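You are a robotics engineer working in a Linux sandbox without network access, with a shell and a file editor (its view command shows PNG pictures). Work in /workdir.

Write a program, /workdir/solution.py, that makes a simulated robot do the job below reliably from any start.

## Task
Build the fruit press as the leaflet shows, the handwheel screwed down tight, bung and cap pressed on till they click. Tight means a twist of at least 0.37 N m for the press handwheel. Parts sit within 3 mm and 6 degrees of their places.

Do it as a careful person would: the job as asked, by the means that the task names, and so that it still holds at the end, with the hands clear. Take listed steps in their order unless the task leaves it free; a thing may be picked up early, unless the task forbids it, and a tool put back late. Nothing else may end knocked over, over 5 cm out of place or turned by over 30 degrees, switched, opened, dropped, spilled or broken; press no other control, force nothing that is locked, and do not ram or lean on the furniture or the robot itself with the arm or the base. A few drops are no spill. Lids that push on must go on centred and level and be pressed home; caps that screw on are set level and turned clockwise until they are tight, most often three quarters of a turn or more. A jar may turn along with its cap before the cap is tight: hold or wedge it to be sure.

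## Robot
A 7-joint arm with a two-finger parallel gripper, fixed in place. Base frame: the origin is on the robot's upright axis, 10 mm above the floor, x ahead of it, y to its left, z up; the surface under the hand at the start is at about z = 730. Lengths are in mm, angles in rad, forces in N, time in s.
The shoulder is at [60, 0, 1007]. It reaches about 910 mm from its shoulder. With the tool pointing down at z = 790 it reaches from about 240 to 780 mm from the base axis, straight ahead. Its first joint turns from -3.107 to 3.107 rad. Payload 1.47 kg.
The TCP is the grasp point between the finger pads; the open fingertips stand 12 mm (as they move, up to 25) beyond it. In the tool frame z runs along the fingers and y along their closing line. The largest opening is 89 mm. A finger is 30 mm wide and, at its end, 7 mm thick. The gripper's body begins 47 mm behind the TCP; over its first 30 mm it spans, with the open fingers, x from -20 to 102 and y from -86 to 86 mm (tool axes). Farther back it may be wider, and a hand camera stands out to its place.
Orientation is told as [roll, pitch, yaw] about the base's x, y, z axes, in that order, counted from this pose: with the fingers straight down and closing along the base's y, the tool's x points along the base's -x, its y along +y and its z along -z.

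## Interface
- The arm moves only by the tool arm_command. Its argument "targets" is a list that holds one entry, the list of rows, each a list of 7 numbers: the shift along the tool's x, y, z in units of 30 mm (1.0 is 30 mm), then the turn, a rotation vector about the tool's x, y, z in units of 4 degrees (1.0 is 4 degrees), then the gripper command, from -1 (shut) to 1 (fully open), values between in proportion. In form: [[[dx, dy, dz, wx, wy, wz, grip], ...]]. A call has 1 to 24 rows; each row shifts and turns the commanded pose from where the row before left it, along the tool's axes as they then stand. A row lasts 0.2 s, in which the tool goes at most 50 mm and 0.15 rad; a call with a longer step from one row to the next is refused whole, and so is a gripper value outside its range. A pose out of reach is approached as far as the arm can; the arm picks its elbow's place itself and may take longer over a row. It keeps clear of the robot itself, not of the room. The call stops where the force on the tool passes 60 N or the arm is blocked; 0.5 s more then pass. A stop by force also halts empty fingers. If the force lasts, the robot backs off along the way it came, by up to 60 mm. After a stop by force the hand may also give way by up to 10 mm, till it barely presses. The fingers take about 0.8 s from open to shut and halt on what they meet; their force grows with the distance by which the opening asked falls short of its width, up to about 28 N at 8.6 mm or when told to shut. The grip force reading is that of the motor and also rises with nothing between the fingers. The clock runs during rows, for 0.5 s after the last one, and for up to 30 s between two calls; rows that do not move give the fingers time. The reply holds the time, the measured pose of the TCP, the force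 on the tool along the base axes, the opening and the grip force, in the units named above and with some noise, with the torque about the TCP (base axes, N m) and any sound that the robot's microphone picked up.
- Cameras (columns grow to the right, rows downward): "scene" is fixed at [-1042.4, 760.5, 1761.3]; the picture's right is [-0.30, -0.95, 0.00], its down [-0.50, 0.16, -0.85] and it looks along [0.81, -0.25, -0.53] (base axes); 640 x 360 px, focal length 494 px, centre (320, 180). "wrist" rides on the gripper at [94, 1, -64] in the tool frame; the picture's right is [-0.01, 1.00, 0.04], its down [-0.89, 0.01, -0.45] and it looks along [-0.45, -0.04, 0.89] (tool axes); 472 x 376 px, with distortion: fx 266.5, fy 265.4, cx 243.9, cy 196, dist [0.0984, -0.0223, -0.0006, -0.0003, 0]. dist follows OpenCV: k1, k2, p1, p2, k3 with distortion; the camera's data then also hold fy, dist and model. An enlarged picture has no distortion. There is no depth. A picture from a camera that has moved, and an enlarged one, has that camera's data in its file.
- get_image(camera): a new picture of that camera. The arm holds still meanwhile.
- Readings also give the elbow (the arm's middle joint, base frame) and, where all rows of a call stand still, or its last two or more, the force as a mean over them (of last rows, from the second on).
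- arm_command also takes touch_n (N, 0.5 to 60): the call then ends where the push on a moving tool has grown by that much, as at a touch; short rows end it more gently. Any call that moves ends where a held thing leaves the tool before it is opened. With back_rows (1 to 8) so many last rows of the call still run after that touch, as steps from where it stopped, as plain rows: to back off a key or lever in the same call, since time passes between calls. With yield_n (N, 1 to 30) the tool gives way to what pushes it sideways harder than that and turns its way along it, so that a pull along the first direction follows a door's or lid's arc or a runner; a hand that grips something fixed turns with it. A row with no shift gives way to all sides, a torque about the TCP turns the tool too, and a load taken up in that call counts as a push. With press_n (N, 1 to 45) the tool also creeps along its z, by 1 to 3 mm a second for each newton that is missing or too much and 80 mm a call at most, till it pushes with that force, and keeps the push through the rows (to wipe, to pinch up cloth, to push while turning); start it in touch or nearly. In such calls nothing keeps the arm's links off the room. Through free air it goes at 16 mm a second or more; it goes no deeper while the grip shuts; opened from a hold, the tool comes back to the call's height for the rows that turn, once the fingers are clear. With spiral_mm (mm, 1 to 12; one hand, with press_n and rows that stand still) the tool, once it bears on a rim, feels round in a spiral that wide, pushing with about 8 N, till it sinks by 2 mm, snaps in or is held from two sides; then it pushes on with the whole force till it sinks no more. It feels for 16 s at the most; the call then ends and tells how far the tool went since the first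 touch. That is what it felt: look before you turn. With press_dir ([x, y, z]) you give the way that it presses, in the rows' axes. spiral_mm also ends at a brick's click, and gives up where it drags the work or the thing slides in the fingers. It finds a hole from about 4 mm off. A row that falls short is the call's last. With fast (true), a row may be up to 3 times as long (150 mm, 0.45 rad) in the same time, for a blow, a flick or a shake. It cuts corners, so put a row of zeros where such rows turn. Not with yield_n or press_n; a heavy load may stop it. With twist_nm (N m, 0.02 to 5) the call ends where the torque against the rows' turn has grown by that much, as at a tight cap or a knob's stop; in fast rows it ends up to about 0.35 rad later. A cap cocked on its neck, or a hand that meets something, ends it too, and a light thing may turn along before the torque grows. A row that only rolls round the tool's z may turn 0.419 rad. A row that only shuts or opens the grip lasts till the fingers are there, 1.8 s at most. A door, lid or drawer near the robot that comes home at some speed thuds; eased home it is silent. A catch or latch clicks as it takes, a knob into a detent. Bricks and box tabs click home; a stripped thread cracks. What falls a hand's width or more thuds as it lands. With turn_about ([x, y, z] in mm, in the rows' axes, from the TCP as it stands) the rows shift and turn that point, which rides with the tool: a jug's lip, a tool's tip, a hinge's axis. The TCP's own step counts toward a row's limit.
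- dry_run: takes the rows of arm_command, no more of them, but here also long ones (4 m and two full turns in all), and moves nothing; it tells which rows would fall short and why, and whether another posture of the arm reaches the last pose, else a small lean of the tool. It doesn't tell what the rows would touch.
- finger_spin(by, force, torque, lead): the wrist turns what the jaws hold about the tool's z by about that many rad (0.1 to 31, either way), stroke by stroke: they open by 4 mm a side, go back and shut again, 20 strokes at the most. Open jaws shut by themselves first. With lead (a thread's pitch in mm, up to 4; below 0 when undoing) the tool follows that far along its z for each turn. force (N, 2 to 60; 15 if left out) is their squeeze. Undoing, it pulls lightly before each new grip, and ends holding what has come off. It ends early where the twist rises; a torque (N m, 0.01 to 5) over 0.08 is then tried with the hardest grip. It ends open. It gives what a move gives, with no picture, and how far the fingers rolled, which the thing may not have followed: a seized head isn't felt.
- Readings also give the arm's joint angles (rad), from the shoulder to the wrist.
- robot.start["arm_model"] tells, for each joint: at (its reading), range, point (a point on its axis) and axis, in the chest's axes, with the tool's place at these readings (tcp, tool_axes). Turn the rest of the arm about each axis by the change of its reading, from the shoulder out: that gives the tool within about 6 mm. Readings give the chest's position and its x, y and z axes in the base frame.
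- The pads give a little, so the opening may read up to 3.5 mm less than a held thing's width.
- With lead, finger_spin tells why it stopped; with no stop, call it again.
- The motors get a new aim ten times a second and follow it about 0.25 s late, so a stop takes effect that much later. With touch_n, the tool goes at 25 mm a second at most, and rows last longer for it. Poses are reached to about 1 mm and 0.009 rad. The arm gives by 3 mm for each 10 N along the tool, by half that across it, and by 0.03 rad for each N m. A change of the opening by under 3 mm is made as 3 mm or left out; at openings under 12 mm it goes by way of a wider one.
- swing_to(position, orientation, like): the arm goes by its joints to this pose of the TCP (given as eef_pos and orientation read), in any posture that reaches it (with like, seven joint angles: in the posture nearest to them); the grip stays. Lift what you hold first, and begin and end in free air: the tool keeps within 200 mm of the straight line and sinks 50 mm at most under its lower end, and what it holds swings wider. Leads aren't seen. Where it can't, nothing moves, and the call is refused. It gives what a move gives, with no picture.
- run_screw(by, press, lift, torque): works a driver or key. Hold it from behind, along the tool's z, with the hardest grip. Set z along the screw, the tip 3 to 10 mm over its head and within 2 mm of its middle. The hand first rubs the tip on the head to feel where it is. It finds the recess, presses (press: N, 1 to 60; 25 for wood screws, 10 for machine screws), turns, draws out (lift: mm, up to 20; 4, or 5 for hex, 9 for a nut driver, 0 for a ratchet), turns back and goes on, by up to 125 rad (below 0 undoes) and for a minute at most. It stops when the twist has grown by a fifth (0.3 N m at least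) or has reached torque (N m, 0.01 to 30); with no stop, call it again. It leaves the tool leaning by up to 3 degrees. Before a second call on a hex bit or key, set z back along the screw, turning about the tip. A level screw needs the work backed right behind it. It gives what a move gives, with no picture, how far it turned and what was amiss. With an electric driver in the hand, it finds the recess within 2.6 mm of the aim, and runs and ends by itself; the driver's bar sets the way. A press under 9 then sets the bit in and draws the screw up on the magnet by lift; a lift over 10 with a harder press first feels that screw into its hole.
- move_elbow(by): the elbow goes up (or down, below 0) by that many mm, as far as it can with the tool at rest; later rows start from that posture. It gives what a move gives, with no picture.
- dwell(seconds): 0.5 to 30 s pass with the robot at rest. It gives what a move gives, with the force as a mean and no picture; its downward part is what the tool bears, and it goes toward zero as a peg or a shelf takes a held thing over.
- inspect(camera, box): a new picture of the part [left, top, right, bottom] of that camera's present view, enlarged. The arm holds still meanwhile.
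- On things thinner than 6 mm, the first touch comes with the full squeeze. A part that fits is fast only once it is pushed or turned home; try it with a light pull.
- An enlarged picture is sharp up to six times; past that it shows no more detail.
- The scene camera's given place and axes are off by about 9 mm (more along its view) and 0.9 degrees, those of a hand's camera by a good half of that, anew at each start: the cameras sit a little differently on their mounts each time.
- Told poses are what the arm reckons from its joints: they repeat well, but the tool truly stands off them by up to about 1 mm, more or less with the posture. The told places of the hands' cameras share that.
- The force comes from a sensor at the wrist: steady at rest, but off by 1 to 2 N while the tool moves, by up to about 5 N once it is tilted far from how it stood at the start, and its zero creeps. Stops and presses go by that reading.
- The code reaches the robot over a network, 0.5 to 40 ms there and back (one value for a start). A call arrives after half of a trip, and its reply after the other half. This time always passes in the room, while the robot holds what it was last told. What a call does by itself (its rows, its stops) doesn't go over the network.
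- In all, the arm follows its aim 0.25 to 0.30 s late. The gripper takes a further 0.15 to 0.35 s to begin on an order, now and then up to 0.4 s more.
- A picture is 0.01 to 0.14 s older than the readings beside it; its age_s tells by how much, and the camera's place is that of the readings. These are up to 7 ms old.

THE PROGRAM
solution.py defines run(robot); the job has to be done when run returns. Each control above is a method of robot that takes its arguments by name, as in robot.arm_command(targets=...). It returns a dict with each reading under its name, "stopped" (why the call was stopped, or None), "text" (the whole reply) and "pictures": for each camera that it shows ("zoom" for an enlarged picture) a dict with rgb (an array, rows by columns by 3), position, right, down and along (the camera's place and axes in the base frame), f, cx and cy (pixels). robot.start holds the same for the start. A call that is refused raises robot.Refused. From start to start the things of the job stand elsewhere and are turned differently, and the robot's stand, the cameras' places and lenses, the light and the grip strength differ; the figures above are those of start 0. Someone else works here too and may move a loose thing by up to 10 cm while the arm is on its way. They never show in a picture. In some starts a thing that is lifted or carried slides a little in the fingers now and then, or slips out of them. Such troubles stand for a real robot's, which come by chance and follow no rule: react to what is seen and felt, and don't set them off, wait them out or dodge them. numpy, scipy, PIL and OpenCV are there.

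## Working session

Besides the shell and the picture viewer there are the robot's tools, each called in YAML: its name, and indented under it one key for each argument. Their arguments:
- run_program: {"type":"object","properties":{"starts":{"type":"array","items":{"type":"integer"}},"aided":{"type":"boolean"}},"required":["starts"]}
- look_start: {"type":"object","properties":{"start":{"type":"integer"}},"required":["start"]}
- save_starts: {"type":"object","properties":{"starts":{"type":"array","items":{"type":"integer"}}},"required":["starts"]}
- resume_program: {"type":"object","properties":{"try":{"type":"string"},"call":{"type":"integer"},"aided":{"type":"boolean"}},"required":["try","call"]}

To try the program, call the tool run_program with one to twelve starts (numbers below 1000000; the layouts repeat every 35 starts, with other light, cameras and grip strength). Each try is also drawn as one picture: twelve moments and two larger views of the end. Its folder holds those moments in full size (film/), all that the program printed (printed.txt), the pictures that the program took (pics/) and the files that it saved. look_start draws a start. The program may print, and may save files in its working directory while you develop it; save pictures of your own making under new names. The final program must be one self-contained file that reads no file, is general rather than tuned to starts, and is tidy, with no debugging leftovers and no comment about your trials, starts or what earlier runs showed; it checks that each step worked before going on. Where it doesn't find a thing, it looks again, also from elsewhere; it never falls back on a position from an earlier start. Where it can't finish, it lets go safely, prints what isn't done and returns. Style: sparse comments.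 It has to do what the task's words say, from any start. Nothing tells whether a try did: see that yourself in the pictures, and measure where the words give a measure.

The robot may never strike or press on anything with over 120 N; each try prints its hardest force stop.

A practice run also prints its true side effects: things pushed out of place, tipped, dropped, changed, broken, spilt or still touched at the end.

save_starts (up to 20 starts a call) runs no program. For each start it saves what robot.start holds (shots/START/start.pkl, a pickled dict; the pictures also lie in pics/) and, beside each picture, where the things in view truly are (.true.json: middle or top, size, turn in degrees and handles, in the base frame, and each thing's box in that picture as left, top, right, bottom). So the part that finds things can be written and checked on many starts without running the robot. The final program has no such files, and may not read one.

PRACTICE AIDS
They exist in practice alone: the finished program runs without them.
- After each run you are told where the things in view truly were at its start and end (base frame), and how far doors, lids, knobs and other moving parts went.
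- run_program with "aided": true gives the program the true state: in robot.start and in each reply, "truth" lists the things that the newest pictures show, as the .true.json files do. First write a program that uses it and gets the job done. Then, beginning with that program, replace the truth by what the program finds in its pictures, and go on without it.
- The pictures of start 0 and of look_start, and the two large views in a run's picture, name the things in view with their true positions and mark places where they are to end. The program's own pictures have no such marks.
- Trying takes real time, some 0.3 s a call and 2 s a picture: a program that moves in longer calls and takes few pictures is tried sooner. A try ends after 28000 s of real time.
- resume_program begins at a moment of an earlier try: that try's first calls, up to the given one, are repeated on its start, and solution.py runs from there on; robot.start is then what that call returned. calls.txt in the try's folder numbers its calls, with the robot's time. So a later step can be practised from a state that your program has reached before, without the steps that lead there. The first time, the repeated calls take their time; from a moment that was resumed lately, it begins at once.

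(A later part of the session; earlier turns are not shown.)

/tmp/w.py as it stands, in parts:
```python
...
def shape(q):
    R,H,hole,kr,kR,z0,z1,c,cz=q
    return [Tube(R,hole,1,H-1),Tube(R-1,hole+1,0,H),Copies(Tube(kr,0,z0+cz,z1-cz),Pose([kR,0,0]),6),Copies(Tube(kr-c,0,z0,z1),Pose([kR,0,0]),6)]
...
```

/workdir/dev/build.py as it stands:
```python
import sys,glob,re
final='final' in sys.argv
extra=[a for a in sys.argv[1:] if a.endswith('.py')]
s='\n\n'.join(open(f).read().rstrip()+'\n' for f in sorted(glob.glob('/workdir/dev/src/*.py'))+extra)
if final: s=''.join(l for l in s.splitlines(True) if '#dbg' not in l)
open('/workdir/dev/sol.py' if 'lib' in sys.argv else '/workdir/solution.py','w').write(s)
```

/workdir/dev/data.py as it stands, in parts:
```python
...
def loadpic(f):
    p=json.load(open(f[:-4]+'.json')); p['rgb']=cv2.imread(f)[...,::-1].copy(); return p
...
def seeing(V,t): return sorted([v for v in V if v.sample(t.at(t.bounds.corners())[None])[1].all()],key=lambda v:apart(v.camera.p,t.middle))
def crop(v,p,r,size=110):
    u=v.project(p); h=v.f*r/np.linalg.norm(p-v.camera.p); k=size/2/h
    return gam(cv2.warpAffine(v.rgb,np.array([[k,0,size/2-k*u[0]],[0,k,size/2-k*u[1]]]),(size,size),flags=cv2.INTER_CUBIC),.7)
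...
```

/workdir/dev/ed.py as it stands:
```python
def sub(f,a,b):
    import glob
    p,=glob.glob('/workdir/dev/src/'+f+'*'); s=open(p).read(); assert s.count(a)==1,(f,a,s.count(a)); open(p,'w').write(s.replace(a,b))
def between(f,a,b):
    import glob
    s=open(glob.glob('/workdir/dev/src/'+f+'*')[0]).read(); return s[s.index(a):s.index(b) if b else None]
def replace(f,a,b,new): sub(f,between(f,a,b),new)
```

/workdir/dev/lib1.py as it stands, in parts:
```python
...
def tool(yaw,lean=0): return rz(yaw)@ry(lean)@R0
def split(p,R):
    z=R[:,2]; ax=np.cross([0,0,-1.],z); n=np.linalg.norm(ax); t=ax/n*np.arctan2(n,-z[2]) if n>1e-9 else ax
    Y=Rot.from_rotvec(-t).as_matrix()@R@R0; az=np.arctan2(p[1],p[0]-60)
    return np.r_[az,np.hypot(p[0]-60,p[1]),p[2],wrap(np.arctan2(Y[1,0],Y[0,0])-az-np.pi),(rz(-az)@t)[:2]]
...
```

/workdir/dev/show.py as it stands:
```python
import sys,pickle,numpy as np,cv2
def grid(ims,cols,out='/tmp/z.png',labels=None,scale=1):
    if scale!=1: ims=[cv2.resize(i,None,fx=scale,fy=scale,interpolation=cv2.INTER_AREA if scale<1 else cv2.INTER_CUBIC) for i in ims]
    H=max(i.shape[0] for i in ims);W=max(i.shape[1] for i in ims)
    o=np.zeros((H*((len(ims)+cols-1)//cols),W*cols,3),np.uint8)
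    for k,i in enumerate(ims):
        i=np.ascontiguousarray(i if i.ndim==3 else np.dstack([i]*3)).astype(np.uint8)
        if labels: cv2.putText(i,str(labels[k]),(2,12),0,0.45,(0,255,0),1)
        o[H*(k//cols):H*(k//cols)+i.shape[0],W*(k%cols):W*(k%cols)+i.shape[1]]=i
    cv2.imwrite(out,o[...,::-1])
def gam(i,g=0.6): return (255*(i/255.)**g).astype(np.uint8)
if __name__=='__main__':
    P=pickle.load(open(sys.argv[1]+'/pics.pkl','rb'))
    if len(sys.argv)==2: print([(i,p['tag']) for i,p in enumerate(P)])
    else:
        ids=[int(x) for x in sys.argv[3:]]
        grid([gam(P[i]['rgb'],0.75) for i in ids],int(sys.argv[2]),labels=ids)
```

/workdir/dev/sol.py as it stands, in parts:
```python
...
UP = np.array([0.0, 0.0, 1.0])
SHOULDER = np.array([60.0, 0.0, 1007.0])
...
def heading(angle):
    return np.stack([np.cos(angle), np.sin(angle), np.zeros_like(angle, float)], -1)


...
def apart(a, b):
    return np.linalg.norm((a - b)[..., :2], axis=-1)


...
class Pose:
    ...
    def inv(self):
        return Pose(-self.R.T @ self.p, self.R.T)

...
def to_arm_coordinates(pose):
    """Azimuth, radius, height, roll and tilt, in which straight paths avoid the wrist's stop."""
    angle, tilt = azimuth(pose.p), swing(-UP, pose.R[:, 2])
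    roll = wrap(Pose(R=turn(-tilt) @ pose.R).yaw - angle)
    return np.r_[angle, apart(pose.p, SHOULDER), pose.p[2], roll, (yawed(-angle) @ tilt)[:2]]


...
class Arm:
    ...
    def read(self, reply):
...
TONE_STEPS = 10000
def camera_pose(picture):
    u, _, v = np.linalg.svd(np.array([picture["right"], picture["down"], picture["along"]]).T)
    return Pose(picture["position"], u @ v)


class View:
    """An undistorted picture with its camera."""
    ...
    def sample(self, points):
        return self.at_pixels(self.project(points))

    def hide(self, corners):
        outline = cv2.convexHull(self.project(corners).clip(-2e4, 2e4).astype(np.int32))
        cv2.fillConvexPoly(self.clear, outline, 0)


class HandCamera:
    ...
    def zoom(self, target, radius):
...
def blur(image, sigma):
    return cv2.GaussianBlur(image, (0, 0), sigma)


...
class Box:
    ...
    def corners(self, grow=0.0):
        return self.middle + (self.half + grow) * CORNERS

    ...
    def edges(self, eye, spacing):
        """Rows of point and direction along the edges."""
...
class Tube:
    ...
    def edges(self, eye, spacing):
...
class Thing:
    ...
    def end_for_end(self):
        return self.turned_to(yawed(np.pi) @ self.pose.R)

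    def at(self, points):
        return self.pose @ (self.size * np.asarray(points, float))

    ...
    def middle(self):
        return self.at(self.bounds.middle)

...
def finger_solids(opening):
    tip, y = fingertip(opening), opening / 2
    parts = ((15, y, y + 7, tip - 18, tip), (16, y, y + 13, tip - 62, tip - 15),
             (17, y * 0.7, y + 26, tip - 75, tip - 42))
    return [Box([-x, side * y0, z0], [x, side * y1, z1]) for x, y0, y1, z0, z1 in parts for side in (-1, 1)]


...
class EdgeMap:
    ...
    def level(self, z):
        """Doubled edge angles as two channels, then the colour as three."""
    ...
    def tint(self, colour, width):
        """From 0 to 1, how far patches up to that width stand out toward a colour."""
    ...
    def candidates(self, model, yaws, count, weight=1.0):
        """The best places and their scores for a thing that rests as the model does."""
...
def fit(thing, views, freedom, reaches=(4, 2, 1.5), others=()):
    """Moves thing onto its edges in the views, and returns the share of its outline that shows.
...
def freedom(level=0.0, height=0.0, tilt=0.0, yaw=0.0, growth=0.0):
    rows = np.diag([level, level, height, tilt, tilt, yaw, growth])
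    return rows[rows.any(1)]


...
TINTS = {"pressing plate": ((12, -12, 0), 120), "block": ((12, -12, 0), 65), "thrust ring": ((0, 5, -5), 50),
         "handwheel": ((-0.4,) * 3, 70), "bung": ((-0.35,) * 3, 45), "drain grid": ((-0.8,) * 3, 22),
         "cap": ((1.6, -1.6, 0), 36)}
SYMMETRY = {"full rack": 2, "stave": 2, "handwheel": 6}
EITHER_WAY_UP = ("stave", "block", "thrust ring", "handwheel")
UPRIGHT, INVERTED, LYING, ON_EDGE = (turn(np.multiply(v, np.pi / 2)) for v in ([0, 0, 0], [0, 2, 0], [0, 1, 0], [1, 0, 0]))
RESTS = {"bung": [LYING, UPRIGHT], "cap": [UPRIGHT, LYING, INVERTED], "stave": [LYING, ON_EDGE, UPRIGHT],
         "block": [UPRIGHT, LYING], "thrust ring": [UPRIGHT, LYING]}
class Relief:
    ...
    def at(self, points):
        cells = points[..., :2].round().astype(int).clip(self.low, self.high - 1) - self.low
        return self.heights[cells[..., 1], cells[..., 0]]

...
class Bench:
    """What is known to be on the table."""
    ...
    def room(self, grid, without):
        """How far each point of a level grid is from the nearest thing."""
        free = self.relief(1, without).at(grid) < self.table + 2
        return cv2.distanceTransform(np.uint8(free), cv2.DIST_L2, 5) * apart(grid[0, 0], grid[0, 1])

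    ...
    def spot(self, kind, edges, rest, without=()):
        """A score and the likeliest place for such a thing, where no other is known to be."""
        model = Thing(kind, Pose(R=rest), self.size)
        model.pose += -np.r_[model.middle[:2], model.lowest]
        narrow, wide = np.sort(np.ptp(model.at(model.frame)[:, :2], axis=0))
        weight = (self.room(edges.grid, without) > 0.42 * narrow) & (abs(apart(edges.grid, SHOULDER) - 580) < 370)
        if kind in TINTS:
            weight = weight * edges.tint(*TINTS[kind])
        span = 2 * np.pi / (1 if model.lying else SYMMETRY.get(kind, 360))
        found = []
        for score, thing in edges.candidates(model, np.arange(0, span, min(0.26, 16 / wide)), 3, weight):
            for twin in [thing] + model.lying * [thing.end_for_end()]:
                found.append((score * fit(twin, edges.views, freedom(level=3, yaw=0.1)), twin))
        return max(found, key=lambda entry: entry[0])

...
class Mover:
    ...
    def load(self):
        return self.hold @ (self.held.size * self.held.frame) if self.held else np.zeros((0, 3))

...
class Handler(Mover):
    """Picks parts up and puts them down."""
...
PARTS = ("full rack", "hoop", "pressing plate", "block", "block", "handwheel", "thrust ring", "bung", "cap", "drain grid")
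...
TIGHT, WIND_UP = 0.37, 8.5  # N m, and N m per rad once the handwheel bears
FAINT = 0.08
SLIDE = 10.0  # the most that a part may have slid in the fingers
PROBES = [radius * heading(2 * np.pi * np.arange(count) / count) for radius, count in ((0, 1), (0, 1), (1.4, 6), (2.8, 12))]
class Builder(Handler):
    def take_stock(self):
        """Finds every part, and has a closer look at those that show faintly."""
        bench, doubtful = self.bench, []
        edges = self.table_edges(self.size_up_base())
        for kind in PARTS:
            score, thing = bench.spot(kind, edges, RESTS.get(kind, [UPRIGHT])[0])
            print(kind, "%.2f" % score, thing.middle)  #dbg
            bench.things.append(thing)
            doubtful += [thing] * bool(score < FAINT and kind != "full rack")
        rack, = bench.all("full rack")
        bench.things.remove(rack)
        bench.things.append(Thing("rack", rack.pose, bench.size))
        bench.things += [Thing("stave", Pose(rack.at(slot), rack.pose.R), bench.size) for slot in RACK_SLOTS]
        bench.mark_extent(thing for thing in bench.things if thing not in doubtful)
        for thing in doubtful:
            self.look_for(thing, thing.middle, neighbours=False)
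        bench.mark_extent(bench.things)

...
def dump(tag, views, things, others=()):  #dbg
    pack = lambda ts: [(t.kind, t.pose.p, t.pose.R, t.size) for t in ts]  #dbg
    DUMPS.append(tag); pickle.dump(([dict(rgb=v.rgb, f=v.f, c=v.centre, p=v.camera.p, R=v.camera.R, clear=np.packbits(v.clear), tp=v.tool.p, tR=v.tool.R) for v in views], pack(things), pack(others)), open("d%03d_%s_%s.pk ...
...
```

```bash
cd /workdir; sed -n 1,32p runs/056_start53/printed.txt | cut -c1-150; echo ...; grep -B5 -A8 "did not close" runs/056_start53/printed.txt | cut -c1-150; echo =====; sed -n 4,40p runs/056_start56/printed.txt | cut -c1-150
```

```text
   untwist [-1.801, -0.585, 1.88, 1.321, 0.29, 1.752, 2.047]
cal 5503 [ -1.7  -1.3  -7.5   3.3  -0.2   0.4 736.8] 0.42
   find_base 0.60
   rim True 0.7 [-0.1 -0.2  0.8] 0.954
full rack 0.10 [335.2 432.2 782.4]
hoop 0.17 [ 464.8 -142.1  746.6]
pressing plate 0.08 [ 461.8 -137.1  765.4]
block 0.17 [ 356.  -314.2  746.3]
block 0.16 [ 398.5 -397.5  746.3]
handwheel 0.10 [470.6 323.3 745.4]
thrust ring 0.23 [416.6 302.8 740.6]
bung 0.11 [ 641.5 -203.6  746.5]
cap 0.18 [547.8 313.6 746.3]
drain grid 0.19 [ 528.9 -317.9  744.4]
   identify ['0.47', '0.50', '0.14', '0.50', '0.50', '0.14', '0.16'] []
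   identify ['0.47', '0.35', '0.29', '0.47', '0.47', '0.47', '0.48'] []
   look_for pressing plate 0.48 [ 630.6 -106.4  765. ] [168.8  30.6   8.2] tilt 0 low -0.7
bung 154.6
   plan 5.2 [ -0.3 600.9 765.3   0.5   0.4  -0.9] [ -0.  546.8 771.8  -0.5   0.3   0.5]
   check bung 0.67 [0.7 0.8 0.1] yaw 0.8 tilt 90.0 s 1.003 twin 0.43
   grip w 18.5 of 19.5 [ 0.7 -0.1 -0.2] [ 0.3 -0.3  0.6]
   untwist [-0.19, 0.604, -0.279, 2.08, 2.26, 0.73, -2.578]
   hold 0.48 foot [ 0.1  0.1 -0.3] turn [ 0. -0. -0.] s 1.001
   down [ 0.3 -0.2 -0.5]
   plan 3.5 [  0.  530.3 781.4  -0.    0.    0. ] [  0.5 421.4 813.5   0.    0.    0. ]
   check bung 0.64 [ 1.8 -0.9 -0.2] yaw 0.0 tilt 0.0 s 0.998 
   grip w 18.5 of 19.6 [-0.3 -0.  -0.4] [-0.1 -0.   0.2]
   hold 0.57 foot [-0.7 -0.1  0.1] turn [-0. -0.  0.] s 0.993
   base 0.39 [ 0.3 -0.9  0.1] -0.00
   started [1.3 0.5 0.3]
[-0.4  0.5 -1.8] [-1.6  0.5 13.5]
   top 80.9 15 [-1.   0.1 -3.4] 20 [-1.5  0.  -4.5] 25 [-1.6 -0.1 -5.1] 30 [-1.8  0.  -5.6]    heard snap 229.5
...
   hoop 0.33 [0.3 0.4 0.1]
block 852.3
   plan 2.4 [ -0.8 431.9 768.6   1.6   0.6   0. ] [  0.3 482.1 872.5   1.2   0.6  -0.2]
   check block 0.65 [1.8 1.1 0.1] yaw 0.0 tilt 0.0 s 1.005 
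   grip w 0.0 of 49.0 [ 0.4 -0.3  0.1] [ 0.5  0.4 -0.4]
block: the fingers did not close on the block
   untwist [0.885, 0.517, -1.911, 2.049, 0.499, 1.311, -1.965]
   identify ['0.47', '0.23', '0.46', '0.45', '0.46', '0.47', '0.01', '0.00'] []
   identify ['0.47', '0.47', '0.47', '0.47', '0.46', '0.29', '0.47'] []
   look_for block 0.47 [ 413.6 -306.5  744.5] [ 55.8   6.6 -12.3] tilt 1 low -2.2
   plan 2.4 [ -0.7 468.  768.6   1.6   0.6   0. ] [  0.3 482.1 872.5   1.2   0.6  -0.2]
   check block 0.63 [-0.1  0.7 -0.1] yaw 0.0 tilt 0.0 s 0.996 
   grip w 49.5 of 49.0 [ 0.5 -0.2  0.3] [ 0.3  0.3 -0.2]
   hold 0.54 foot [ 0.7 -0.1  0.3] turn [-0. -0. -0.] s 1.006
=====
   rim True 0.8 [0.1 0.1 0. ] 0.946
cal 4383 [ -0.8   0.2  12.2   7.7  -5.8  -5.2 738.4] 0.39
   find_base 0.65
   rim True 0.0 [-0.1  0.5  0.5] 0.945
full rack 0.16 [410.3 390.2 783.7]
hoop 0.20 [ 494.6 -123.9  748.1]
pressing plate 0.18 [632.2 -49.4 766.8]
block 0.19 [374.6 583.5 747.9]
block 0.18 [819.1  66.8 747.9]
handwheel 0.09 [ 579.5 -259.3  746.9]
thrust ring 0.03 [ 512.1 -368.8  742.2]
bung 0.10 [488.7 -16.8 748. ]
cap 0.21 [ 481.  -325.8  747.9]
drain grid 0.22 [ 700.4 -237.4  746. ]
   identify ['0.23', '0.28', '0.29', '0.21', '0.28', '0.08'] []
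   identify ['0.21', '0.20', '0.21', '0.18', '0.15', '0.20', '0.18'] []
   look_for thrust ring 0.21 [ 409.  -220.9  751.9] [-103.2  147.9   -6.5] tilt 90 low -2.6
   identify ['0.61', '0.33', '0.61', '0.61', '0.61', '0.61', '0.00'] []
   identify ['0.46', '0.46', '0.46', '0.46', '0.46', '0.23', '0.46'] []
   look_for thrust ring 0.46 [413.6  70.6 741.7] [-78.4 124.7 -16.7] tilt 7 low -2.4
bung 280.9
   plan 1.7 [ -0.  425.6 770.3  -0.3  -0.    0. ] [ -0.  466.9 770.3   0.   -0.   -0. ]
   check bung 0.68 [-0.8  0.1  0.1] yaw 0.7 tilt 90.0 s 1.003 twin 0.51
   grip w 0.0 of 19.4 [0.3 0.3 0.1] [0.1 0.7 0.2]
bung: the fingers did not close on the bung
   identify ['0.50', '0.19', '0.50', '0.49', '0.50', '0.48', '0.02', '0.00'] []
   identify ['0.39', '0.39', '0.42', '0.42', '0.12', '0.38', '0.42'] []
   look_for bung 0.42 [396.7  -3.1 748.7] [-91.2  13.5  -9.7] tilt 90 low 0.3
   plan 2.0 [ -0.  333.  770.3   0.1  -0.    0. ] [ -0.  466.9 770.3   0.    0.    0. ]
   check bung 0.67 [-0.8 -0.6  0.1] yaw 0.5 tilt 90.0 s 1.004 twin 0.49
   grip w 18.4 of 19.4 [ 0.2 -0.2  0. ] [ 0.1  0.4 -0.1]
   hold 0.53 foot [-1.1  0.   0. ] turn [ 0.  0. -0.] s 0.994
   down [ 0.2  0.1 -0. ]
   plan 5.8 [ -0.  453.7 766.9   0.    0.   -1. ] [  0.6 617.7 773.2   0.9  -0.5   0.3]
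   check bung 0.72 [1.5 1.5 0.1] yaw 0.1 tilt 90.0 s 1.003 twin 0.48
   grip w 17.9 of 19.4 [-0.4  0.6  0.2] [-0.2  1.2  0.3]
   hold 0.56 foot [ 0.1 -0.   0.1] turn [ 0. -0. -0.] s 1.002
```

```bash
cd /workdir; cat dev/data.py; ls runs/056_start53/pics | head -60 | tr '\n' ' '; cat runs/056_start53/pics/$(ls runs/056_start53/pics | grep json | sed -n 20p) | cut -c1-600; for r in runs/05[1246]_*; do echo -n "${r#runs/} "; grep -m10 -E "^(full rack|hoop|pressing plate|block|handwheel|thrust ring|bung|cap|drain grid) 0\." $r/printed.txt | sed -E 's/^[a-z ]* 0(\.[0-9]+).*/\1/' | tr '\n' ' '; echo; done
```

```text
import sys,json,glob,pickle,time,os
sys.path.insert(0,'/workdir/dev')
os.system('python3 /workdir/dev/build.py lib')
from sol import *
from show import grid,gam
def loadpic(f):
    p=json.load(open(f[:-4]+'.json')); p['rgb']=cv2.imread(f)[...,::-1].copy(); return p
def truth(i):
    T={}
    for c in ('scene','wrist'):
        for t in json.load(open(f'/workdir/shots/{i%35}/pics/000_{c}.true.json'))['things']: T[(t['name'],tuple(t['centre']))]=t
    return list(T.values())
def runviews(run,width=89):
    n=int(run.split('start')[-1]); s=pickle.load(open(f'/workdir/shots/{n}/start.pkl','rb'))
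    class R: start=s
    cam=HandCamera(Arm(R)); V=[]
    for f in sorted(glob.glob(run+'/pics/*zoom.png')):
        v=View(loadpic(f),Pose()); v.tool=v.told@cam.told_mount.inv(); v.name=f.split('/')[-1][:3]
        for so in finger_solids(width): v.hide(v.tool@so.corners(7))
        V.append(v)
    return V,s
def survey(n):
    run=sorted(glob.glob(f'/workdir/runs/01[5-9]_start{n}'))[-1]; V,s=runviews(run); V=[v for v in V]
    k=sum(1 for v in V if v.f<1.3*s['pictures']['wrist']['f']); wide,zoom,tiles=V[0:2*k:2],V[1:2*k:2],V[2*k:]
    c,_=reddest_disc([View(s['pictures']['scene'],Pose())],785)
    if not os.path.exists(run+'/cal.pkl'):
        co,z=calibrate(wide+tiles,c,740.); pickle.dump((co.p,co.R,z),open(run+'/cal.pkl','wb'))
    p,R,z=pickle.load(open(run+'/cal.pkl','rb'))
    for v in V: v.camera=v.told@Pose(p,R)
    return wide,zoom,tiles,c,z
def mosaic(V,lo,hi,pitch,z):
    g=level_grid(lo,hi,pitch,z); o=0;n=1e-9
    for v in V:
        t,u=v.sample(g); w=(u/(50+apart(g,v.camera.p))**4*1e8)[...,None]; o=o+t*w; n=n+w
    return gam(np.clip(np.exp(o/n)-20,0,255),.8)
def overlay(v,things,scale=2,others=(),g=.7,crop=None):
    im=cv2.resize(gam(v.rgb,g),None,fx=scale,fy=scale,interpolation=cv2.INTER_CUBIC)
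    for t in things:
        p,a=t.outline(v.camera.p,2.0,[o for o in others if o is not t])
        for u in (v.project(p)+.5)*scale-.5:
            x,y=int(round(u[0])),int(round(u[1]))
            if 0<=x<im.shape[1] and 0<=y<im.shape[0]: im[y,x]=(0,255,255)
    if crop:
        u=(v.project(things[0].middle)*scale).astype(int); im=np.pad(im,((crop,crop),(crop,crop),(0,0)))[max(u[1],0):u[1]+2*crop,max(u[0],0):u[0]+2*crop]
    return im
def getbase(n):
    wide,zoom,tiles,c,z=survey(n)
    c,_=reddest_disc(wide,z+45)
    em=EdgeMap(zoom,c-140,c+140,z)
    near=apart(em.grid,c)<25
    sc,b=max((em.candidates(Thing('base',Pose(),s),[0],1,near)[0] for s in np.arange(.9,1.09,.01)),key=lambda f:f[0])
    sc2,b=em.candidates(Thing('base',Pose(),b.size),np.arange(0,360,2)*DEG,1,near)[0]
    b.q=fit(b,zoom,freedom(2,.5,0,.03,.01))
    return wide,zoom,tiles,b,z
GOOD=[n for n in range(35) if n not in (6,9,16,24,29,34)]
def loadfound(n): return [Thing(k,Pose(p,R),s) for k,p,R,s in pickle.load(open(f'/tmp/found{n}.pkl','rb'))]
def seeing(V,t): return sorted([v for v in V if v.sample(t.at(t.bounds.corners())[None])[1].all()],key=lambda v:apart(v.camera.p,t.middle))
def crop(v,p,r,size=110):
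    u=v.project(p); h=v.f*r/np.linalg.norm(p-v.camera.p); k=size/2/h
    return gam(cv2.warpAffine(v.rgb,np.array([[k,0,size/2-k*u[0]],[0,k,size/2-k*u[1]]]),(size,size),flags=cv2.INTER_CUBIC),.7)
def loadbench(n):
    B=Bench.__new__(Bench); B.things=loadfound(n); B.base=B.things[0]; B.size=B.base.size; B.table=B.things[1].pose.p[2]; return B
def loaddump(f):
    V,T,O=pickle.load(open(f,'rb')); vs=[]
    for d in V:
        v=View(dict(rgb=d['rgb'],f=d['f'],cx=d['c'][0]+.5,cy=d['c'][1]+.5,position=d['p'],right=d['R'][:,0],down=d['R'][:,1],along=d['R'][:,2]),Pose())
        v.clear=np.unpackbits(d['clear'])[:v.clear.size].reshape(v.clear.shape); v.tool=Pose(d['tp'],d['tR']); vs.append(v)
    un=lambda ts:[Thing(k,Pose(p,R),s) for k,p,R,s in ts]
    return vs,un(T),un(O)
000_scene.json 000_scene.png 000_wrist.json 000_wrist.png 003_scene.json 003_scene.png 008_zoom.json 008_zoom.png 009_zoom.json 009_zoom.png 013_zoom.json 013_zoom.png 014_zoom.json 014_zoom.png 019_zoom.json 019_zoom.png 020_zoom.json 020_zoom.png 024_zoom.json 024_zoom.png 025_zoom.json 025_zoom.png 030_zoom.json 030_zoom.png 031_zoom.json 031_zoom.png 035_zoom.json 035_zoom.png 036_zoom.json 036_zoom.png 041_zoom.json 041_zoom.png 042_zoom.json 042_zoom.png 047_zoom.json 047_zoom.png 048_zoom.json 048_zoom.png 050_zoom.json 050_zoom.png 051_zoom.json 051_zoom.png 053_zoom.json 053_zoom.png 054_zoom.json 054_zoom.png 057_zoom.json 057_zoom.png 058_zoom.json 058_zoom.png 060_zoom.json 060_zoom.png 061_zoom.json 061_zoom.png 063_zoom.json 063_zoom.png 064_zoom.json 064_zoom.png 066_zoom.json 066_zoom.png {"position": [279.0, 526.7, 1220.9], "right": [-0.3048, -0.9515, 0.0403], "down": [-0.8937, 0.3003, 0.3334], "along": [-0.3294, 0.0656, -0.9419], "f": 440.7, "cx": 429.0, "cy": 350.2, "age_s": 0.105}
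051_start0 .15 .22 .18 .25 .24 .11 .16 .10 .18 .26 
051_start10 .21 .22 .17 .14 .13 .10 .21 .13 .22 .17 
051_start11 .13 .18 .23 .23 .21 .09 .14 .10 .16 .26 
051_start12 .11 .26 .18 .21 .14 .08 .27 .11 .19 .20 
051_start14 .11 .20 .25 .22 .21 .13 .21 .12 .18 .21 
051_start3 .12 .20 .23 .22 .16 .13 .24 .12 .19 .23 
052_start19 .13 .21 .16 .21 .19 .09 .24 .10 .17 .16 
052_start20 .12 .19 .22 .22 .16 .13 .22 .11 .14 .16 
052_start21 .13 .19 .21 .15 .14 .08 .14 .07 .18 .24 
052_start22 .13 .17 .16 .17 .15 .11 .14 .10 .12 .15 
054_start35 .12 .17 .17 .18 .11 .10 .13 .07 .10 .14 
054_start36 .13 .25 .22 .19 .19 .12 .20 .09 .17 .21 
054_start37 .12 .15 .13 .20 .14 .09 .18 .15 .16 .09 
054_start39 .10 .18 .20 .18 .18 .12 .18 .09 .19 .15 
054_start40 .10 .17 .16 .21 .14 .09 .15 .12 .10 .16 
054_start41 .12 .17 .19 .15 .14 .10 .15 .08 .16 .34 
054_start42 .11 .21 .18 .18 .18 .09 .30 .09 .14 .19 
054_start43 .15 .23 .21 .25 .19 .16 .17 .12 .18 .16 
054_start44 .13 .23 .15 .14 .13 .09 .18 .07 .14 .27 
054_start45 .20 .28 .20 .19 .18 .10 .21 .13 .23 .25 
056_start46 .16 .21 .24 .28 .28 .11 .18 .18 .18 .21 
056_start48 .15 .17 .24 .22 .20 .13 .17 .13 .21 .18 
056_start50 .12 .21 .23 .16 .15 .09 .23 .09 .18 .28 
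056_start51 .16 .26 .20 .19 .15 .18 .21 .12 .19 .15 
056_start53 .10 .17 .08 .17 .16 .10 .23 .11 .18 .19 
056_start54 .13 .19 .21 .21 .17 .09 .22 .10 .17 .16 
056_start55 .15 .21 .25 .35 .15 .14 .16 .06 .16 .25 
056_start56 .16 .20 .18 .19 .18 .09 .03 .10 .21 .22 
056_start57 .16 .24 .29 .26 .19 .16 .29 .14 .19 .18 
056_start58 .12 .19 .15 .18 .13 .07 .20 .15 .19 .19 
056_start59 .13 .20 .24 .22 .19 .09 .27 .13 .19 .22 
056_start60 .11 .24 .19 .26 .22 .10 .21 .10 .19 .16 
```

```bash
cd /workdir/dev; cat > st.py <<'EOF'
from data import *
def stock(run):
    T, table, extent, cp, cR, lens, mp, mR = pickle.load(open(run+'/s00.pkl','rb'))
    T=[Thing(k,Pose(p,R),s) for k,p,R,s in T]; tiles=[]; h,w=lens['rgb'].shape[:2]
    for f in sorted(glob.glob(run+'/pics/*zoom.png'),key=lambda f:int(f.split('/')[-1].split('_')[0]))[:60]:
        j=json.load(open(f[:-4]+'.json'))
        if abs(j['f']/lens['f']-1/.55)<.03 and abs(j['cy']-lens['cy']/.55)<12 and min(abs(j['cx']-lens['cx']/.55),abs(j['cx']-(lens['cx']-.45*w)/.55))<12:
            v=View(loadpic(f),Pose(cp,cR)); v.tool=v.told@Pose(mp,mR).inv()
            for so in finger_solids(89): v.hide(v.tool@so.corners(7))
            tiles.append(v)
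        elif len(tiles)>4: break
    B=Bench(); B.base=T[0]; B.size=B.base.size; B.table=table; B.things=T[:2]
    return B,tiles,T
def table_edges(B,tiles):
    class H: bench=B
    return Handler.table_edges(H,tiles)
EOF
cat > g4.py <<'EOF'
from st import *
ims=[]
for n,k in ((53,'pressing plate'),(56,'thrust ring')):
    B,tiles,T=stock(f'../runs/056_start{n}'); t,=[t for t in T if t.kind==k]; print(len(tiles))
    E=table_edges(B,tiles); ti=E.tint(*TINTS[k]); x,y=((t.middle-E.grid[0,0])[:2]/2).astype(int)
    ims+=[crop(v,t.middle,100,250) for v in seeing(tiles,t)[:4]]; ims+=[ims[-1]*0]*(-len(ims)%5-1)
    ims.append(cv2.resize(np.dstack([np.uint8(255*ti[y-100:y+100,x-100:x+100])]*3),(250,250)))
grid(ims,5)
EOF
python3 g4.py
```

```text
22
0
numpy/_core/fromnumeric.py:3860: RuntimeWarning: Mean of empty slice.
  return _methods._mean(a, axis=axis, dtype=dtype,
numpy/_core/_methods.py:144: RuntimeWarning: invalid value encountered in scalar divide
  ret = ret.dtype.type(ret / rcount)
/workdir/dev/g4.py:7: RuntimeWarning: invalid value encountered in cast
  ims.append(cv2.resize(np.dstack([np.uint8(255*ti[y-100:y+100,x-100:x+100])]*3),(250,250)))
```

View /tmp/z.png

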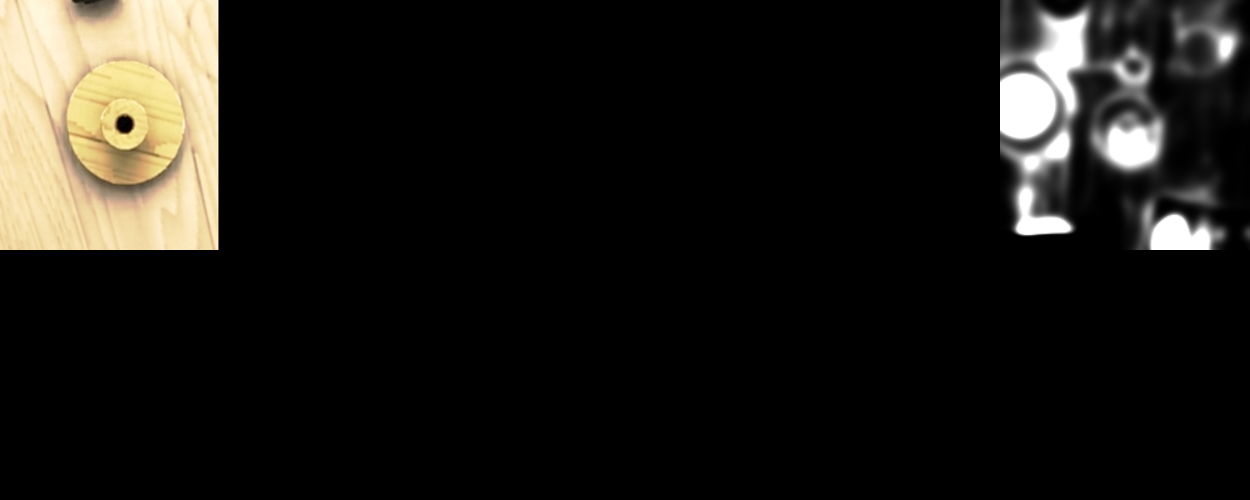

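```bash
cd /workdir/dev; ls ../runs/056_start56/pics | wc -l; ls ../runs/056_start56/pics | grep png | sort -n | head -50 | tr '\n' ' '; cat > g5.py <<'EOF'
from st import *
np.set_printoptions(precision=2)
for run in sorted(glob.glob('../runs/05[0-6]_*')+glob.glob('../runs/049_*')):
    if not os.path.exists(run+'/s00.pkl'): continue
    B,tiles,T=stock(run)
    if not tiles: print(run[8:],'none'); continue
    usual=np.median([np.median(v.packed[::8,::8].reshape(-1,3),0) for v in tiles],0)/TONE_STEPS; out=[]
    for t in T:
        if t.kind in('pressing plate','block'):
            r,z=(36,13) if t.kind!='block' else (17,20)
            pts=t.at(r*heading(np.arange(24)*.26)+z*UP)
            d=np.median(np.vstack([a[u] for a,u in (v.sample(pts[None]) for v in tiles)]),0)-usual
            out.append('%3.0f %3.0f |'%(100*(d[0]-d[1]),100*(d[1]-d[2])))
    print(run[8:].replace('_start','/').ljust(7),(np.exp(usual)-20).astype(int),*out)
EOF
python3 g5.py
```

```text
360
000_scene.png 000_wrist.png 003_scene.png 007_zoom.png 008_zoom.png 013_zoom.png 014_zoom.png 019_zoom.png 020_zoom.png 024_zoom.png 025_zoom.png 030_zoom.png 031_zoom.png 037_zoom.png 038_zoom.png 041_zoom.png 042_zoom.png 047_zoom.png 048_zoom.png 050_zoom.png 051_zoom.png 053_zoom.png 054_zoom.png 057_zoom.png 058_zoom.png 060_zoom.png 061_zoom.png 063_zoom.png 064_zoom.png 067_zoom.png 068_zoom.png 070_zoom.png 071_zoom.png 073_zoom.png 074_zoom.png 077_zoom.png 078_zoom.png 080_zoom.png 081_zoom.png 102_zoom.png 107_zoom.png 111_zoom.png 115_zoom.png 119_zoom.png 125_zoom.png 129_zoom.png 134_zoom.png 138_zoom.png 141_zoom.png 147_zoom.png 049_start0 none
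049/15  [189 148 113] nan nan | nan nan | nan nan |
049_start2 none
049/24  [138 140 115]   8  24 |  18  18 |  19  16 |
049_start27 none
049_start29 none
049_start3 none
049/33  [170 141 115]   5  15 |  18  -4 |  15   5 |
049_start34 none
049_start5 none
049_start7 none
049_start8 none
051_start0 none
051_start10 none
051_start11 none
051_start12 none
051_start14 none
051_start3 none
052_start19 none
052/20  [112  95  79] nan nan | nan nan | nan nan |
052_start21 none
052_start22 none
054_start35 none
054_start36 none
054_start37 none
054/39  [163 143 116]   2  12 |  24  12 |  30   6 |
054_start40 none
054_start41 none
054_start42 none
054_start43 none
054_start44 none
054_start45 none
056_start46 none
056_start48 none
056_start50 none
056_start51 none
056/53  [218 196 137]   2  28 |   7   5 |   1   0 |
056_start54 none
056_start55 none
056_start56 none
056_start57 none
056_start58 none
056_start59 none
056_start60 none
numpy/_core/fromnumeric.py:3860: RuntimeWarning: Mean of empty slice.
  return _methods._mean(a, axis=axis, dtype=dtype,
numpy/_core/_methods.py:136: RuntimeWarning: invalid value encountered in divide
  ret = um.true_divide(
```

```bash
cd /workdir/dev; python3 - <<'EOF'
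s=open('st.py').read()
a=s.index("        if abs(j['f']"); b=s.index("\n",a)
s=s[:a]+"        tool=camera_pose(j)@Pose(mp,mR).inv()\n        if abs(tool.p[2]-table-400)<18 and abs(apart(tool.p,SHOULDER)-560)<25 and abs(to_arm_coordinates(tool)[3]+np.pi/2)<.05:"+s[b:]
open('st.py','w').write(s)
EOF
python3 g5.py 2>&1 | paste - - | cut -c1-130
```

```text
049/0   [169 157 111]  13  28 |  19  21 |   5  24 |	049/15  [215 167 132]  -6  10 |   0  11 |   7   8 |
049/2   [170 148 136]   6  14 |  31   2 |  12  14 |	049/24  [138 140 115]   8  24 |  18  18 |  19  16 |
049/27  [176 163 118]   2   6 |   9  22 |  23  20 |	049/29  [161 135 120]   4  28 |  19   5 |  25   1 |
049/3   [157 144 127]  11  19 |  11  21 |  26   4 |	049/33  [170 141 115]   5  15 |  18  -4 |  15   5 |
049/34  [178 164 131]   5  26 |  17  23 |  21  22 |	049/5   [185 159 137]   3  23 |  23   2 |  11  12 |
049/7   [160 134 101]   6  -0 |  17  -5 |   1   5 |	049/8   [185 160 133]  -1  19 |  27  -3 |  16   5 |
051/0   [170 159 112]  14  28 |   5  24 |  21  21 |	051/10  [218 169 124]   4  29 |  10  19 |  15  15 |
051/11  [142 137 110]  11   9 |  18  12 |  13  13 |	051/12  [193 172 113]  -0   8 |  34   4 |   9  14 |
051/14  [164 142 122]  -2  23 |   7  26 |  19  20 |	051/3   [158 145 124]   8  19 |   9  19 |  24   4 |
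052/19  [179 165 132]   9  18 |   8  15 |  17   9 |	052/20  [158 140 106]  19   9 |  10  10 |  36   5 |
052/21  [142 123 106]  10  29 |  23   1 |  29   3 |	052/22  [174 151 110]   0  24 |  23  -7 |   5   7 |
054/35  [179 168 136]   6  18 |  10   8 |   4  -4 |	054/36  [193 146 126]   4  26 |   9  29 |  17  26 |
054/37  [193 178 152]   6  14 |  31   3 |   6  10 |	054/39  [163 143 116]   2  12 |  24  12 |  30   6 |
054/40  [174 153 135]  -4  19 |  24  14 |   3  27 |	054/41  [135 107  85]  13  13 |  20  -2 |  24   1 |
054/42  [137 113  94]  19  -1 |  16   6 |  19  13 |	054/43  [168 167 126]  10  11 |  28   3 |  14  11 |
054/44  [184 156 124]   2  13 |   9  27 |   5  29 |	054/45  [149 139 111]  14   8 |  14  17 |  19  14 |
056/46  [167 158 126]   0  18 |   3  25 |   1  26 |	056/48  [180 158 124]   3  21 |   8  17 |  22  -3 |
056/50  [161 129 112]   3  35 |  17  15 |  21  13 |	056/51  [183 161 134]   8  14 |  25   1 |  37  -9 |
056/53  [218 196 137]   2  28 |   7   5 |   1   0 |	056/54  [168 131 110]   4  12 |   1  23 |   5  24 |
056/55  [158 139 121]   7  25 |   9  14 |  33   3 |	056/56  [175 142  97]  17   1 |  33  -5 |  35   1 |
056/57  [156 137 121]  -5  15 |  -7  13 |  13   7 |	056/58  [177 147 107]  -1   6 |  19   0 |   0  10 |
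056/59  [171 172 122]  12   5 |  14  18 |  16  14 |	056/60  [175 160 117]   6  15 |  26   8 |  27  10 |
```

```bash
cd /workdir/dev; sed -i "s/for n,k in .*/for n,k in ((56,'thrust ring'),):/" g4.py; sed -i "s/^grid(ims,5)/ims.append(cv2.resize(mosaic(tiles,t.middle-200,t.middle+200,1,B.table),(250,250)));grid(ims,6);print([(o.kind,round(o.distance(t.middle[None])[0])) for o in T if apart(o.middle,t.middle)<160])/" g4.py; python3 g4.py
```

```text
22
[('base', 50), ('thrust ring', 6), ('bung', 96)]
```

View /tmp/z.png

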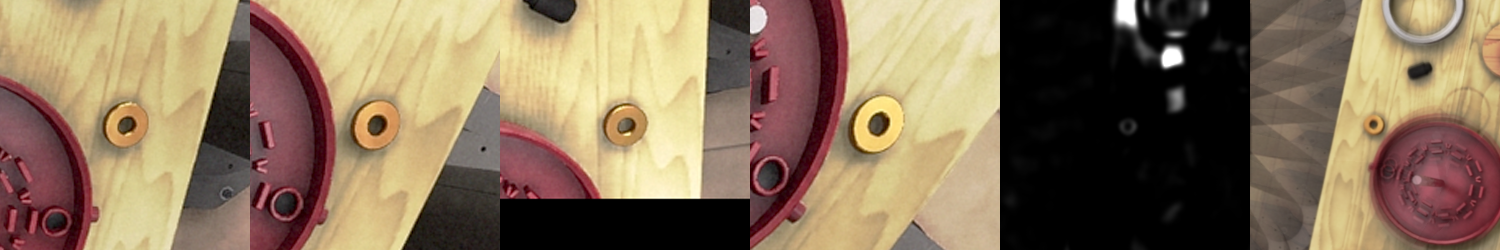

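```bash
cd /workdir/dev; cat > g6.py <<'EOF'
from st import *
ALT={"pressing plate":((1,0,-1),120),"block":((1,0,-1),65),"thrust ring":((1,0,-1),50)}
def excess(E,colour,width):
    kernel = np.ones((int(width / E.pitch),) * 2, np.uint8)
    image = blur(E.level(12)[..., 2:] @ colour, 3 / E.pitch)
    ground = cv2.morphologyEx(image, cv2.MORPH_OPEN, kernel)
    return blur(image-ground, width / E.pitch / 14)
def one(run):
    B,tiles,T=stock(run); E=table_edges(B,tiles); out=[]
    B.things+= [t for t in T if t.kind in('rack','stave')]
    for kind in dict.fromkeys(PARTS[1:]):
        true=[t for t in T if t.kind==kind]
        model = Thing(kind, Pose(R=RESTS.get(kind, [UPRIGHT])[0]), B.size)
        model.pose += -np.r_[model.middle[:2], model.lowest]
        narrow, wide = np.sort(np.ptp(model.at(model.frame)[:, :2], axis=0))
        w = (B.room(E.grid, ()) > 0.42 * narrow) & (abs(apart(E.grid, SHOULDER) - 580) < 370)
        ti=E.tint(*TINTS[kind]) if kind in TINTS else 1.*w
        t2=E.tint(np.multiply(ALT[kind][0],3 if 'ring' in kind else 5),ALT[kind][1]) if kind in ALT else ti
        span = 2 * np.pi / (1 if model.lying else SYMMETRY.get(kind, 360)); yaws=np.arange(0, span, min(0.26, 16 / wide))
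        wt=w*(.3+.7*np.maximum(ti,t2))
        for score,thing in E.candidates(model,yaws,6,wt):
            x,y=((thing.middle-E.grid[0,0])[:2]/2).round().astype(int)
            sup=max(fit(tw, E.views, freedom(level=3, yaw=0.1)) for tw in [thing] + model.lying * [thing.end_for_end()])
            out.append((run[8:],kind,min(apart(thing.middle,t.middle) for t in true),score/wt[y,x],sup,ti[y,x],t2[y,x]))
        B.things+=true
    return out
import multiprocessing as mp
cv2.setNumThreads(1)
R=[r for r in sorted(glob.glob('../runs/05[1246]_*')+glob.glob('../runs/049_*')) if os.path.exists(r+'/s00.pkl')]
with mp.Pool(2) as p: pickle.dump(sum(p.map(one,R,1),[]),open('/tmp/g6.pkl','wb'))
EOF
time python3 g6.py
```

```text
real	7m32.969s
user	14m51.693s
sys	0m2.339s
```

```bash
cd /workdir/dev; cat > g7.py <<'EOF'
import pickle,numpy as np,collections
D=pickle.load(open('/tmp/g6.pkl','rb')); K=list(dict.fromkeys(d[1] for d in D))
rules=dict(cur=lambda s,u,a,b:s*u*a,none=lambda s,u,a,b:s*u,mx=lambda s,u,a,b:s*u*max(a,b),f3=lambda s,u,a,b:s*u*(.3+.7*b),f5=lambda s,u,a,b:s*u*(.5+.5*b),f7=lambda s,u,a,b:s*u*(.7+.3*b))
for k in K:
  print(k)
  for n,f in rules.items():
    if k=='hoop' and n!='cur' or n=='mx' and k not in('pressing plate','block','thrust ring'): continue
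    tr=[];fa=[]
    for run in dict.fromkeys(d[0] for d in D):
      rows=[d for d in D if d[0]==run and d[1]==k]
      t=sorted([f(*d[3:]) for d in rows if d[2]<8]+[0,0])[-1-(k=='block')]; tr.append(t); fa.append(max([f(*d[3:]) for d in rows if d[2]>=8]+[.001]))
    tr,fa=np.array(tr),np.array(fa); print('  ',n.ljust(5),'true',np.sort(tr)[:3].round(2),'false',np.sort(fa)[-3:].round(2),'ratio',np.sort(tr/fa)[:4].round(1))
EOF
python3 g7.py
```

```text
hoop
   cur   true [0.15 0.15 0.17] false [0.11 0.12 0.12] ratio [1.2 1.4 1.4 1.6]
pressing plate
   cur   true [0.06 0.12 0.13] false [0.08 0.09 0.11] ratio [0.9 1.8 2.  2.2]
   none  true [0.12 0.13 0.13] false [0.1  0.11 0.11] ratio [1.4 1.6 1.8 1.8]
   mx    true [0.12 0.13 0.13] false [0.1  0.11 0.11] ratio [1.8 1.8 1.9 2. ]
   f3    true [0.12 0.13 0.13] false [0.1  0.11 0.11] ratio [1.4 1.8 1.8 1.9]
   f5    true [0.12 0.13 0.13] false [0.1  0.11 0.11] ratio [1.7 1.8 1.8 1.9]
   f7    true [0.12 0.13 0.13] false [0.1  0.11 0.11] ratio [1.7 1.8 1.8 1.9]
block
   cur   true [0.11 0.13 0.13] false [0.07 0.08 0.08] ratio [1.8 1.9 1.9 2.1]
   none  true [0.11 0.13 0.13] false [0.08 0.08 0.09] ratio [1.8 1.8 1.9 1.9]
   mx    true [0.11 0.13 0.13] false [0.08 0.08 0.09] ratio [1.8 1.8 1.9 1.9]
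   f3    true [0.08 0.09 0.1 ] false [0.08 0.08 0.09] ratio [1.1 1.6 1.8 1.8]
   f5    true [0.1  0.11 0.12] false [0.08 0.08 0.09] ratio [1.4 1.8 1.8 1.9]
   f7    true [0.11 0.11 0.13] false [0.08 0.08 0.09] ratio [1.6 1.8 1.8 1.9]
handwheel
   cur   true [0.07 0.08 0.08] false [0.05 0.05 0.06] ratio [2.1 2.2 2.3 2.3]
   none  true [0.07 0.08 0.08] false [0.05 0.05 0.06] ratio [2.1 2.2 2.3 2.3]
   f3    true [0.07 0.08 0.08] false [0.05 0.05 0.06] ratio [2.1 2.2 2.3 2.3]
   f5    true [0.07 0.08 0.08] false [0.05 0.05 0.06] ratio [2.1 2.2 2.3 2.3]
   f7    true [0.07 0.08 0.08] false [0.05 0.05 0.06] ratio [2.1 2.2 2.3 2.3]
thrust ring
   cur   true [0.01 0.12 0.12] false [0.09 0.09 0.1 ] ratio [0.4 1.8 1.9 1.9]
   none  true [0.12 0.13 0.14] false [0.1  0.11 0.12] ratio [1.5 1.5 1.6 1.7]
   mx    true [0.12 0.13 0.14] false [0.1  0.11 0.12] ratio [1.5 1.5 1.7 1.8]
   f3    true [0.12 0.13 0.14] false [0.1  0.11 0.12] ratio [1.5 1.5 1.7 1.7]
   f5    true [0.12 0.13 0.14] false [0.1  0.11 0.12] ratio [1.5 1.5 1.7 1.8]
   f7    true [0.12 0.13 0.14] false [0.1  0.11 0.12] ratio [1.5 1.5 1.7 1.8]
bung
   cur   true [0.   0.   0.06] false [0.07 0.07 0.08] ratio [0.  0.  1.3 1.4]
   none  true [0.   0.   0.06] false [0.08 0.08 0.09] ratio [0. 0. 1. 1.]
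   f3    true [0.   0.   0.06] false [0.07 0.07 0.08] ratio [0.  0.  1.3 1.4]
   f5    true [0.   0.   0.06] false [0.07 0.07 0.08] ratio [0.  0.  1.3 1.3]
   f7    true [0.   0.   0.06] false [0.07 0.07 0.08] ratio [0.  0.  1.2 1.2]
cap
   cur   true [0.1 0.1 0.1] false [0.03 0.04 0.05] ratio [4.3 4.4 4.6 6.9]
   none  true [0.1 0.1 0.1] false [0.11 0.12 0.12] ratio [1.3 1.3 1.4 1.6]
   f3    true [0.1 0.1 0.1] false [0.04 0.04 0.05] ratio [4.2 4.2 4.3 4.3]
   f5    true [0.1 0.1 0.1] false [0.06 0.06 0.06] ratio [2.5 2.6 2.9 3.1]
   f7    true [0.1 0.1 0.1] false [0.08 0.08 0.09] ratio [1.8 1.9 2.  2.2]
drain grid
   cur   true [0.09 0.12 0.14] false [0.03 0.03 0.03] ratio [6.9 7.2 7.6 7.9]
   none  true [0.09 0.12 0.14] false [0.09 0.09 0.09] ratio [1.6 1.9 2.  2.1]
   f3    true [0.09 0.12 0.14] false [0.03 0.03 0.04] ratio [5.  5.2 6.2 6.6]
   f5    true [0.09 0.12 0.14] false [0.04 0.04 0.04] ratio [3.2 3.7 4.  4.1]
   f7    true [0.09 0.12 0.14] false [0.06 0.06 0.06] ratio [2.3 2.7 2.9 2.9]
```

```bash
cd /workdir/dev; python3 - <<'EOF'
import pickle
D=pickle.load(open('/tmp/g6.pkl','rb'))
for run in dict.fromkeys(d[0] for d in D):
    rows=[d for d in D if d[0]==run and d[1]=='bung']
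    if min(d[2] for d in rows)>=8: print(run,[(round(d[2]),round(d[3]*d[4],2)) for d in rows])
EOF
cat > /tmp/p3.py <<'EOF'
import sys; sys.path.insert(0,'/workdir/dev')
from ed import *
replace('f_','TINTS = ','SYMMETRY = ','''TINTS = {"pressing plate": ((8, -3, -5), 120), "block": ((10, -5, -5), 65), "thrust ring": ((3, 0, -3), 50),
         "handwheel": ((-0.4,) * 3, 70), "bung": ((-0.35,) * 3, 45), "drain grid": ((-0.8,) * 3, 22),
         "cap": ((1.6, -1.6, 0), 36)}
VIVID = ("bung", "cap", "handwheel", "thrust ring")
''')
sub('f_','weight * edges.tint(*TINTS[kind])','weight * (0.6 + 0.4 * edges.tint(*TINTS[kind]))')
sub('f_','16 / wide)), 3, weight)','16 / wide)), 6, weight)')
sub('i_','FAINT = 0.08\n','FAINT = collections.defaultdict(lambda: 0.125, {"full rack": 0, "handwheel": 0.065, "bung": 0.085})\n')
sub('i_','bool(score < FAINT and kind != "full rack")','bool(score < FAINT[kind])')
EOF
python3 /tmp/p3.py; cat > g8.py <<'EOF'
from st import *
def one(run):
    B,tiles,T=stock(run); E=table_edges(B,tiles); out=[]
    for kind in PARTS:
        s,t=B.spot(kind,E,RESTS.get(kind,[UPRIGHT])[0]); B.things.append(t)
        e=min(apart(t.middle,o.middle) for o in T if o.kind==kind.replace('full ',''))
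        if e>6 or s<FAINT[kind]: out.append('%s %.2f/%.0f'%(kind,s,e))
    if out: print(run[8:],*out,flush=True)
import multiprocessing as mp
cv2.setNumThreads(1)
R=[r for r in sorted(glob.glob('../runs/05[1246]_*')+glob.glob('../runs/049_*')) if os.path.exists(r+'/s00.pkl')]
with mp.Pool(2) as p: p.map(one,R,1)
EOF
time python3 g8.py
```

```text
049_start33 [(562, np.float64(0.08)), (1123, np.float64(0.02)), (1084, np.float64(0.02)), (953, np.float64(0.02)), (39, np.float64(0.02)), (817, np.float64(0.02))]
056_start55 [(10, np.float64(0.06)), (10, np.float64(0.06)), (134, np.float64(0.04)), (389, np.float64(0.03)), (482, np.float64(0.03)), (459, np.float64(0.02))]
049_start15 bung 0.08/0
049_start33 bung 0.06/564 cap 0.05/619 drain grid 0.05/230
049_start5 pressing plate 0.12/0 thrust ring 0.12/0 cap 0.10/0 drain grid 0.12/0
052_start21 bung 0.07/1
052_start22 cap 0.12/0
054_start35 block 0.11/0 bung 0.06/1 cap 0.10/0
054_start37 drain grid 0.09/0
054_start41 bung 0.08/1
054_start40 cap 0.10/0
054_start44 bung 0.07/0
Still running in the background as job /tmp/bash_jobs.1000/83a5818f71e4 (pid 14290).
```

```bash
cd /workdir/dev; sleep 100; cat /tmp/bash_jobs.1000/83a5818f71e4/stdout | tail -5; head -30 ../runs/049_start33/printed.txt | cut -c1-120; sed -i "s/for n,k in .*/for n,k in ((33,'bung'),):/; s/056_start/049_start/" g4.py; python3 g4.py
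```

```text
054_start37 drain grid 0.09/0
054_start41 bung 0.08/1
054_start40 cap 0.10/0
054_start44 bung 0.07/0
056_start55 bung 0.06/9
   untwist [-2.693, -0.923, 1.379, 1.415, 0.632, 1.887, 1.768]
cal 4850 [ -0.    3.6   2.   -1.4   2.8   3.5 745.9] 0.24
   find_base 0.68
full rack 0.13 [517.7 -60.4 791.4]
hoop 0.23 [ 176.9 -452.3  755.7]
pressing plate 0.23 [ 313.7 -550.2  774.4]
block 0.19 [582.4 132.  755.4]
block 0.18 [ 438.7 -644.2  755.4]
handwheel 0.09 [ 286.7 -680.9  754.5]
thrust ring 0.17 [ 276.2 -159.5  749.7]
bung 0.05 [ 253.9 -753.4  755.6]
cap 0.23 [ 577.6 -303.   755.4]
drain grid 0.21 [  50.  -633.8  753.5]
   look_for bung ['0.16', '0.05'] [ 254.7 -763.9  755.6] [  0.7 -10.5   9.6]
bung 104.8
   plan 6.4 [ -1.3 765.1 774.2  -0.6  -0.5  -0.8] [ -1.4 628.2 791.6  -1.2   0.5   0.2]
   check bung 0.65 [ 0.2 -0.3  0. ] yaw 0.7 tilt 90.0 s 1.000 twin 0.41
   grip w 18.9 of 19.5 [-0.2 -0.   0.1] [-0.2 -0.3  0.5]
   hold 0.56 foot [ 0.   0.  -0.3] turn [ 0. -0.  0.] s 0.999
   down [-0.2 -0.2 -0.4]
   plan 3.5 [ -1.4 621.9 790.4   0.1   0.    0. ] [ -0.6 361.  822.4   0.    0.    0. ]
   check bung 0.62 [ 0.2 -0.8 -0.2] yaw 0.0 tilt 0.0 s 0.997 
   grip w 18.9 of 19.5 [-0.5  0.2 -0.4] [ 0.  -0.2  0.5]
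   hold 0.59 foot [-0.5  0.2 -0.3] turn [ 0.  -0.3 -0. ] s 0.993
   base 0.49 [ 0.1 -0.1  0. ] 0.00
   started [ 0.6 -1.   0.3] [-0.5  0.  -2. ] [ 0.1  0.7 13.1]
   top 81.0 15 [-0.4 -0.2 -3.4] 20 [-0.5  0.6 -4.4] 25 [-0.6  0.5 -5.1] 30 [-0.8  0.8 -5.5] 35 [-1.1  0.4 -6. ]    heard
40 [ -0.9   1.2 -10.2] top 71.6
grid 171.8
   plan 4.8 [ -1.6 632.2 780.5  -1.3  -0.6  -0.2] [ -0.8 425.2 859.1  -2.2  -0.5   0.4]
22Traceback (most recent call last):
  File "/workdir/dev/g4.py", line 7, in <module>
    ims.append(cv2.resize(np.dstack([np.uint8(255*ti[y-100:y+100,x-100:x+100])]*3),(250,250)))
               ~~~~~~~~~~^^^^^^^^^^^^^^^^^^^^^^^^^^^^^^^^^^^^^^^^^^^^^^^^^^^^^^^^^^^^^^^^^^^^
cv2.error: OpenCV(4.12.0) /io/opencv/modules/imgproc/src/resize.cpp:4208: error: (-215:Assertion failed) !ssize.empty() in function 'resize'
```

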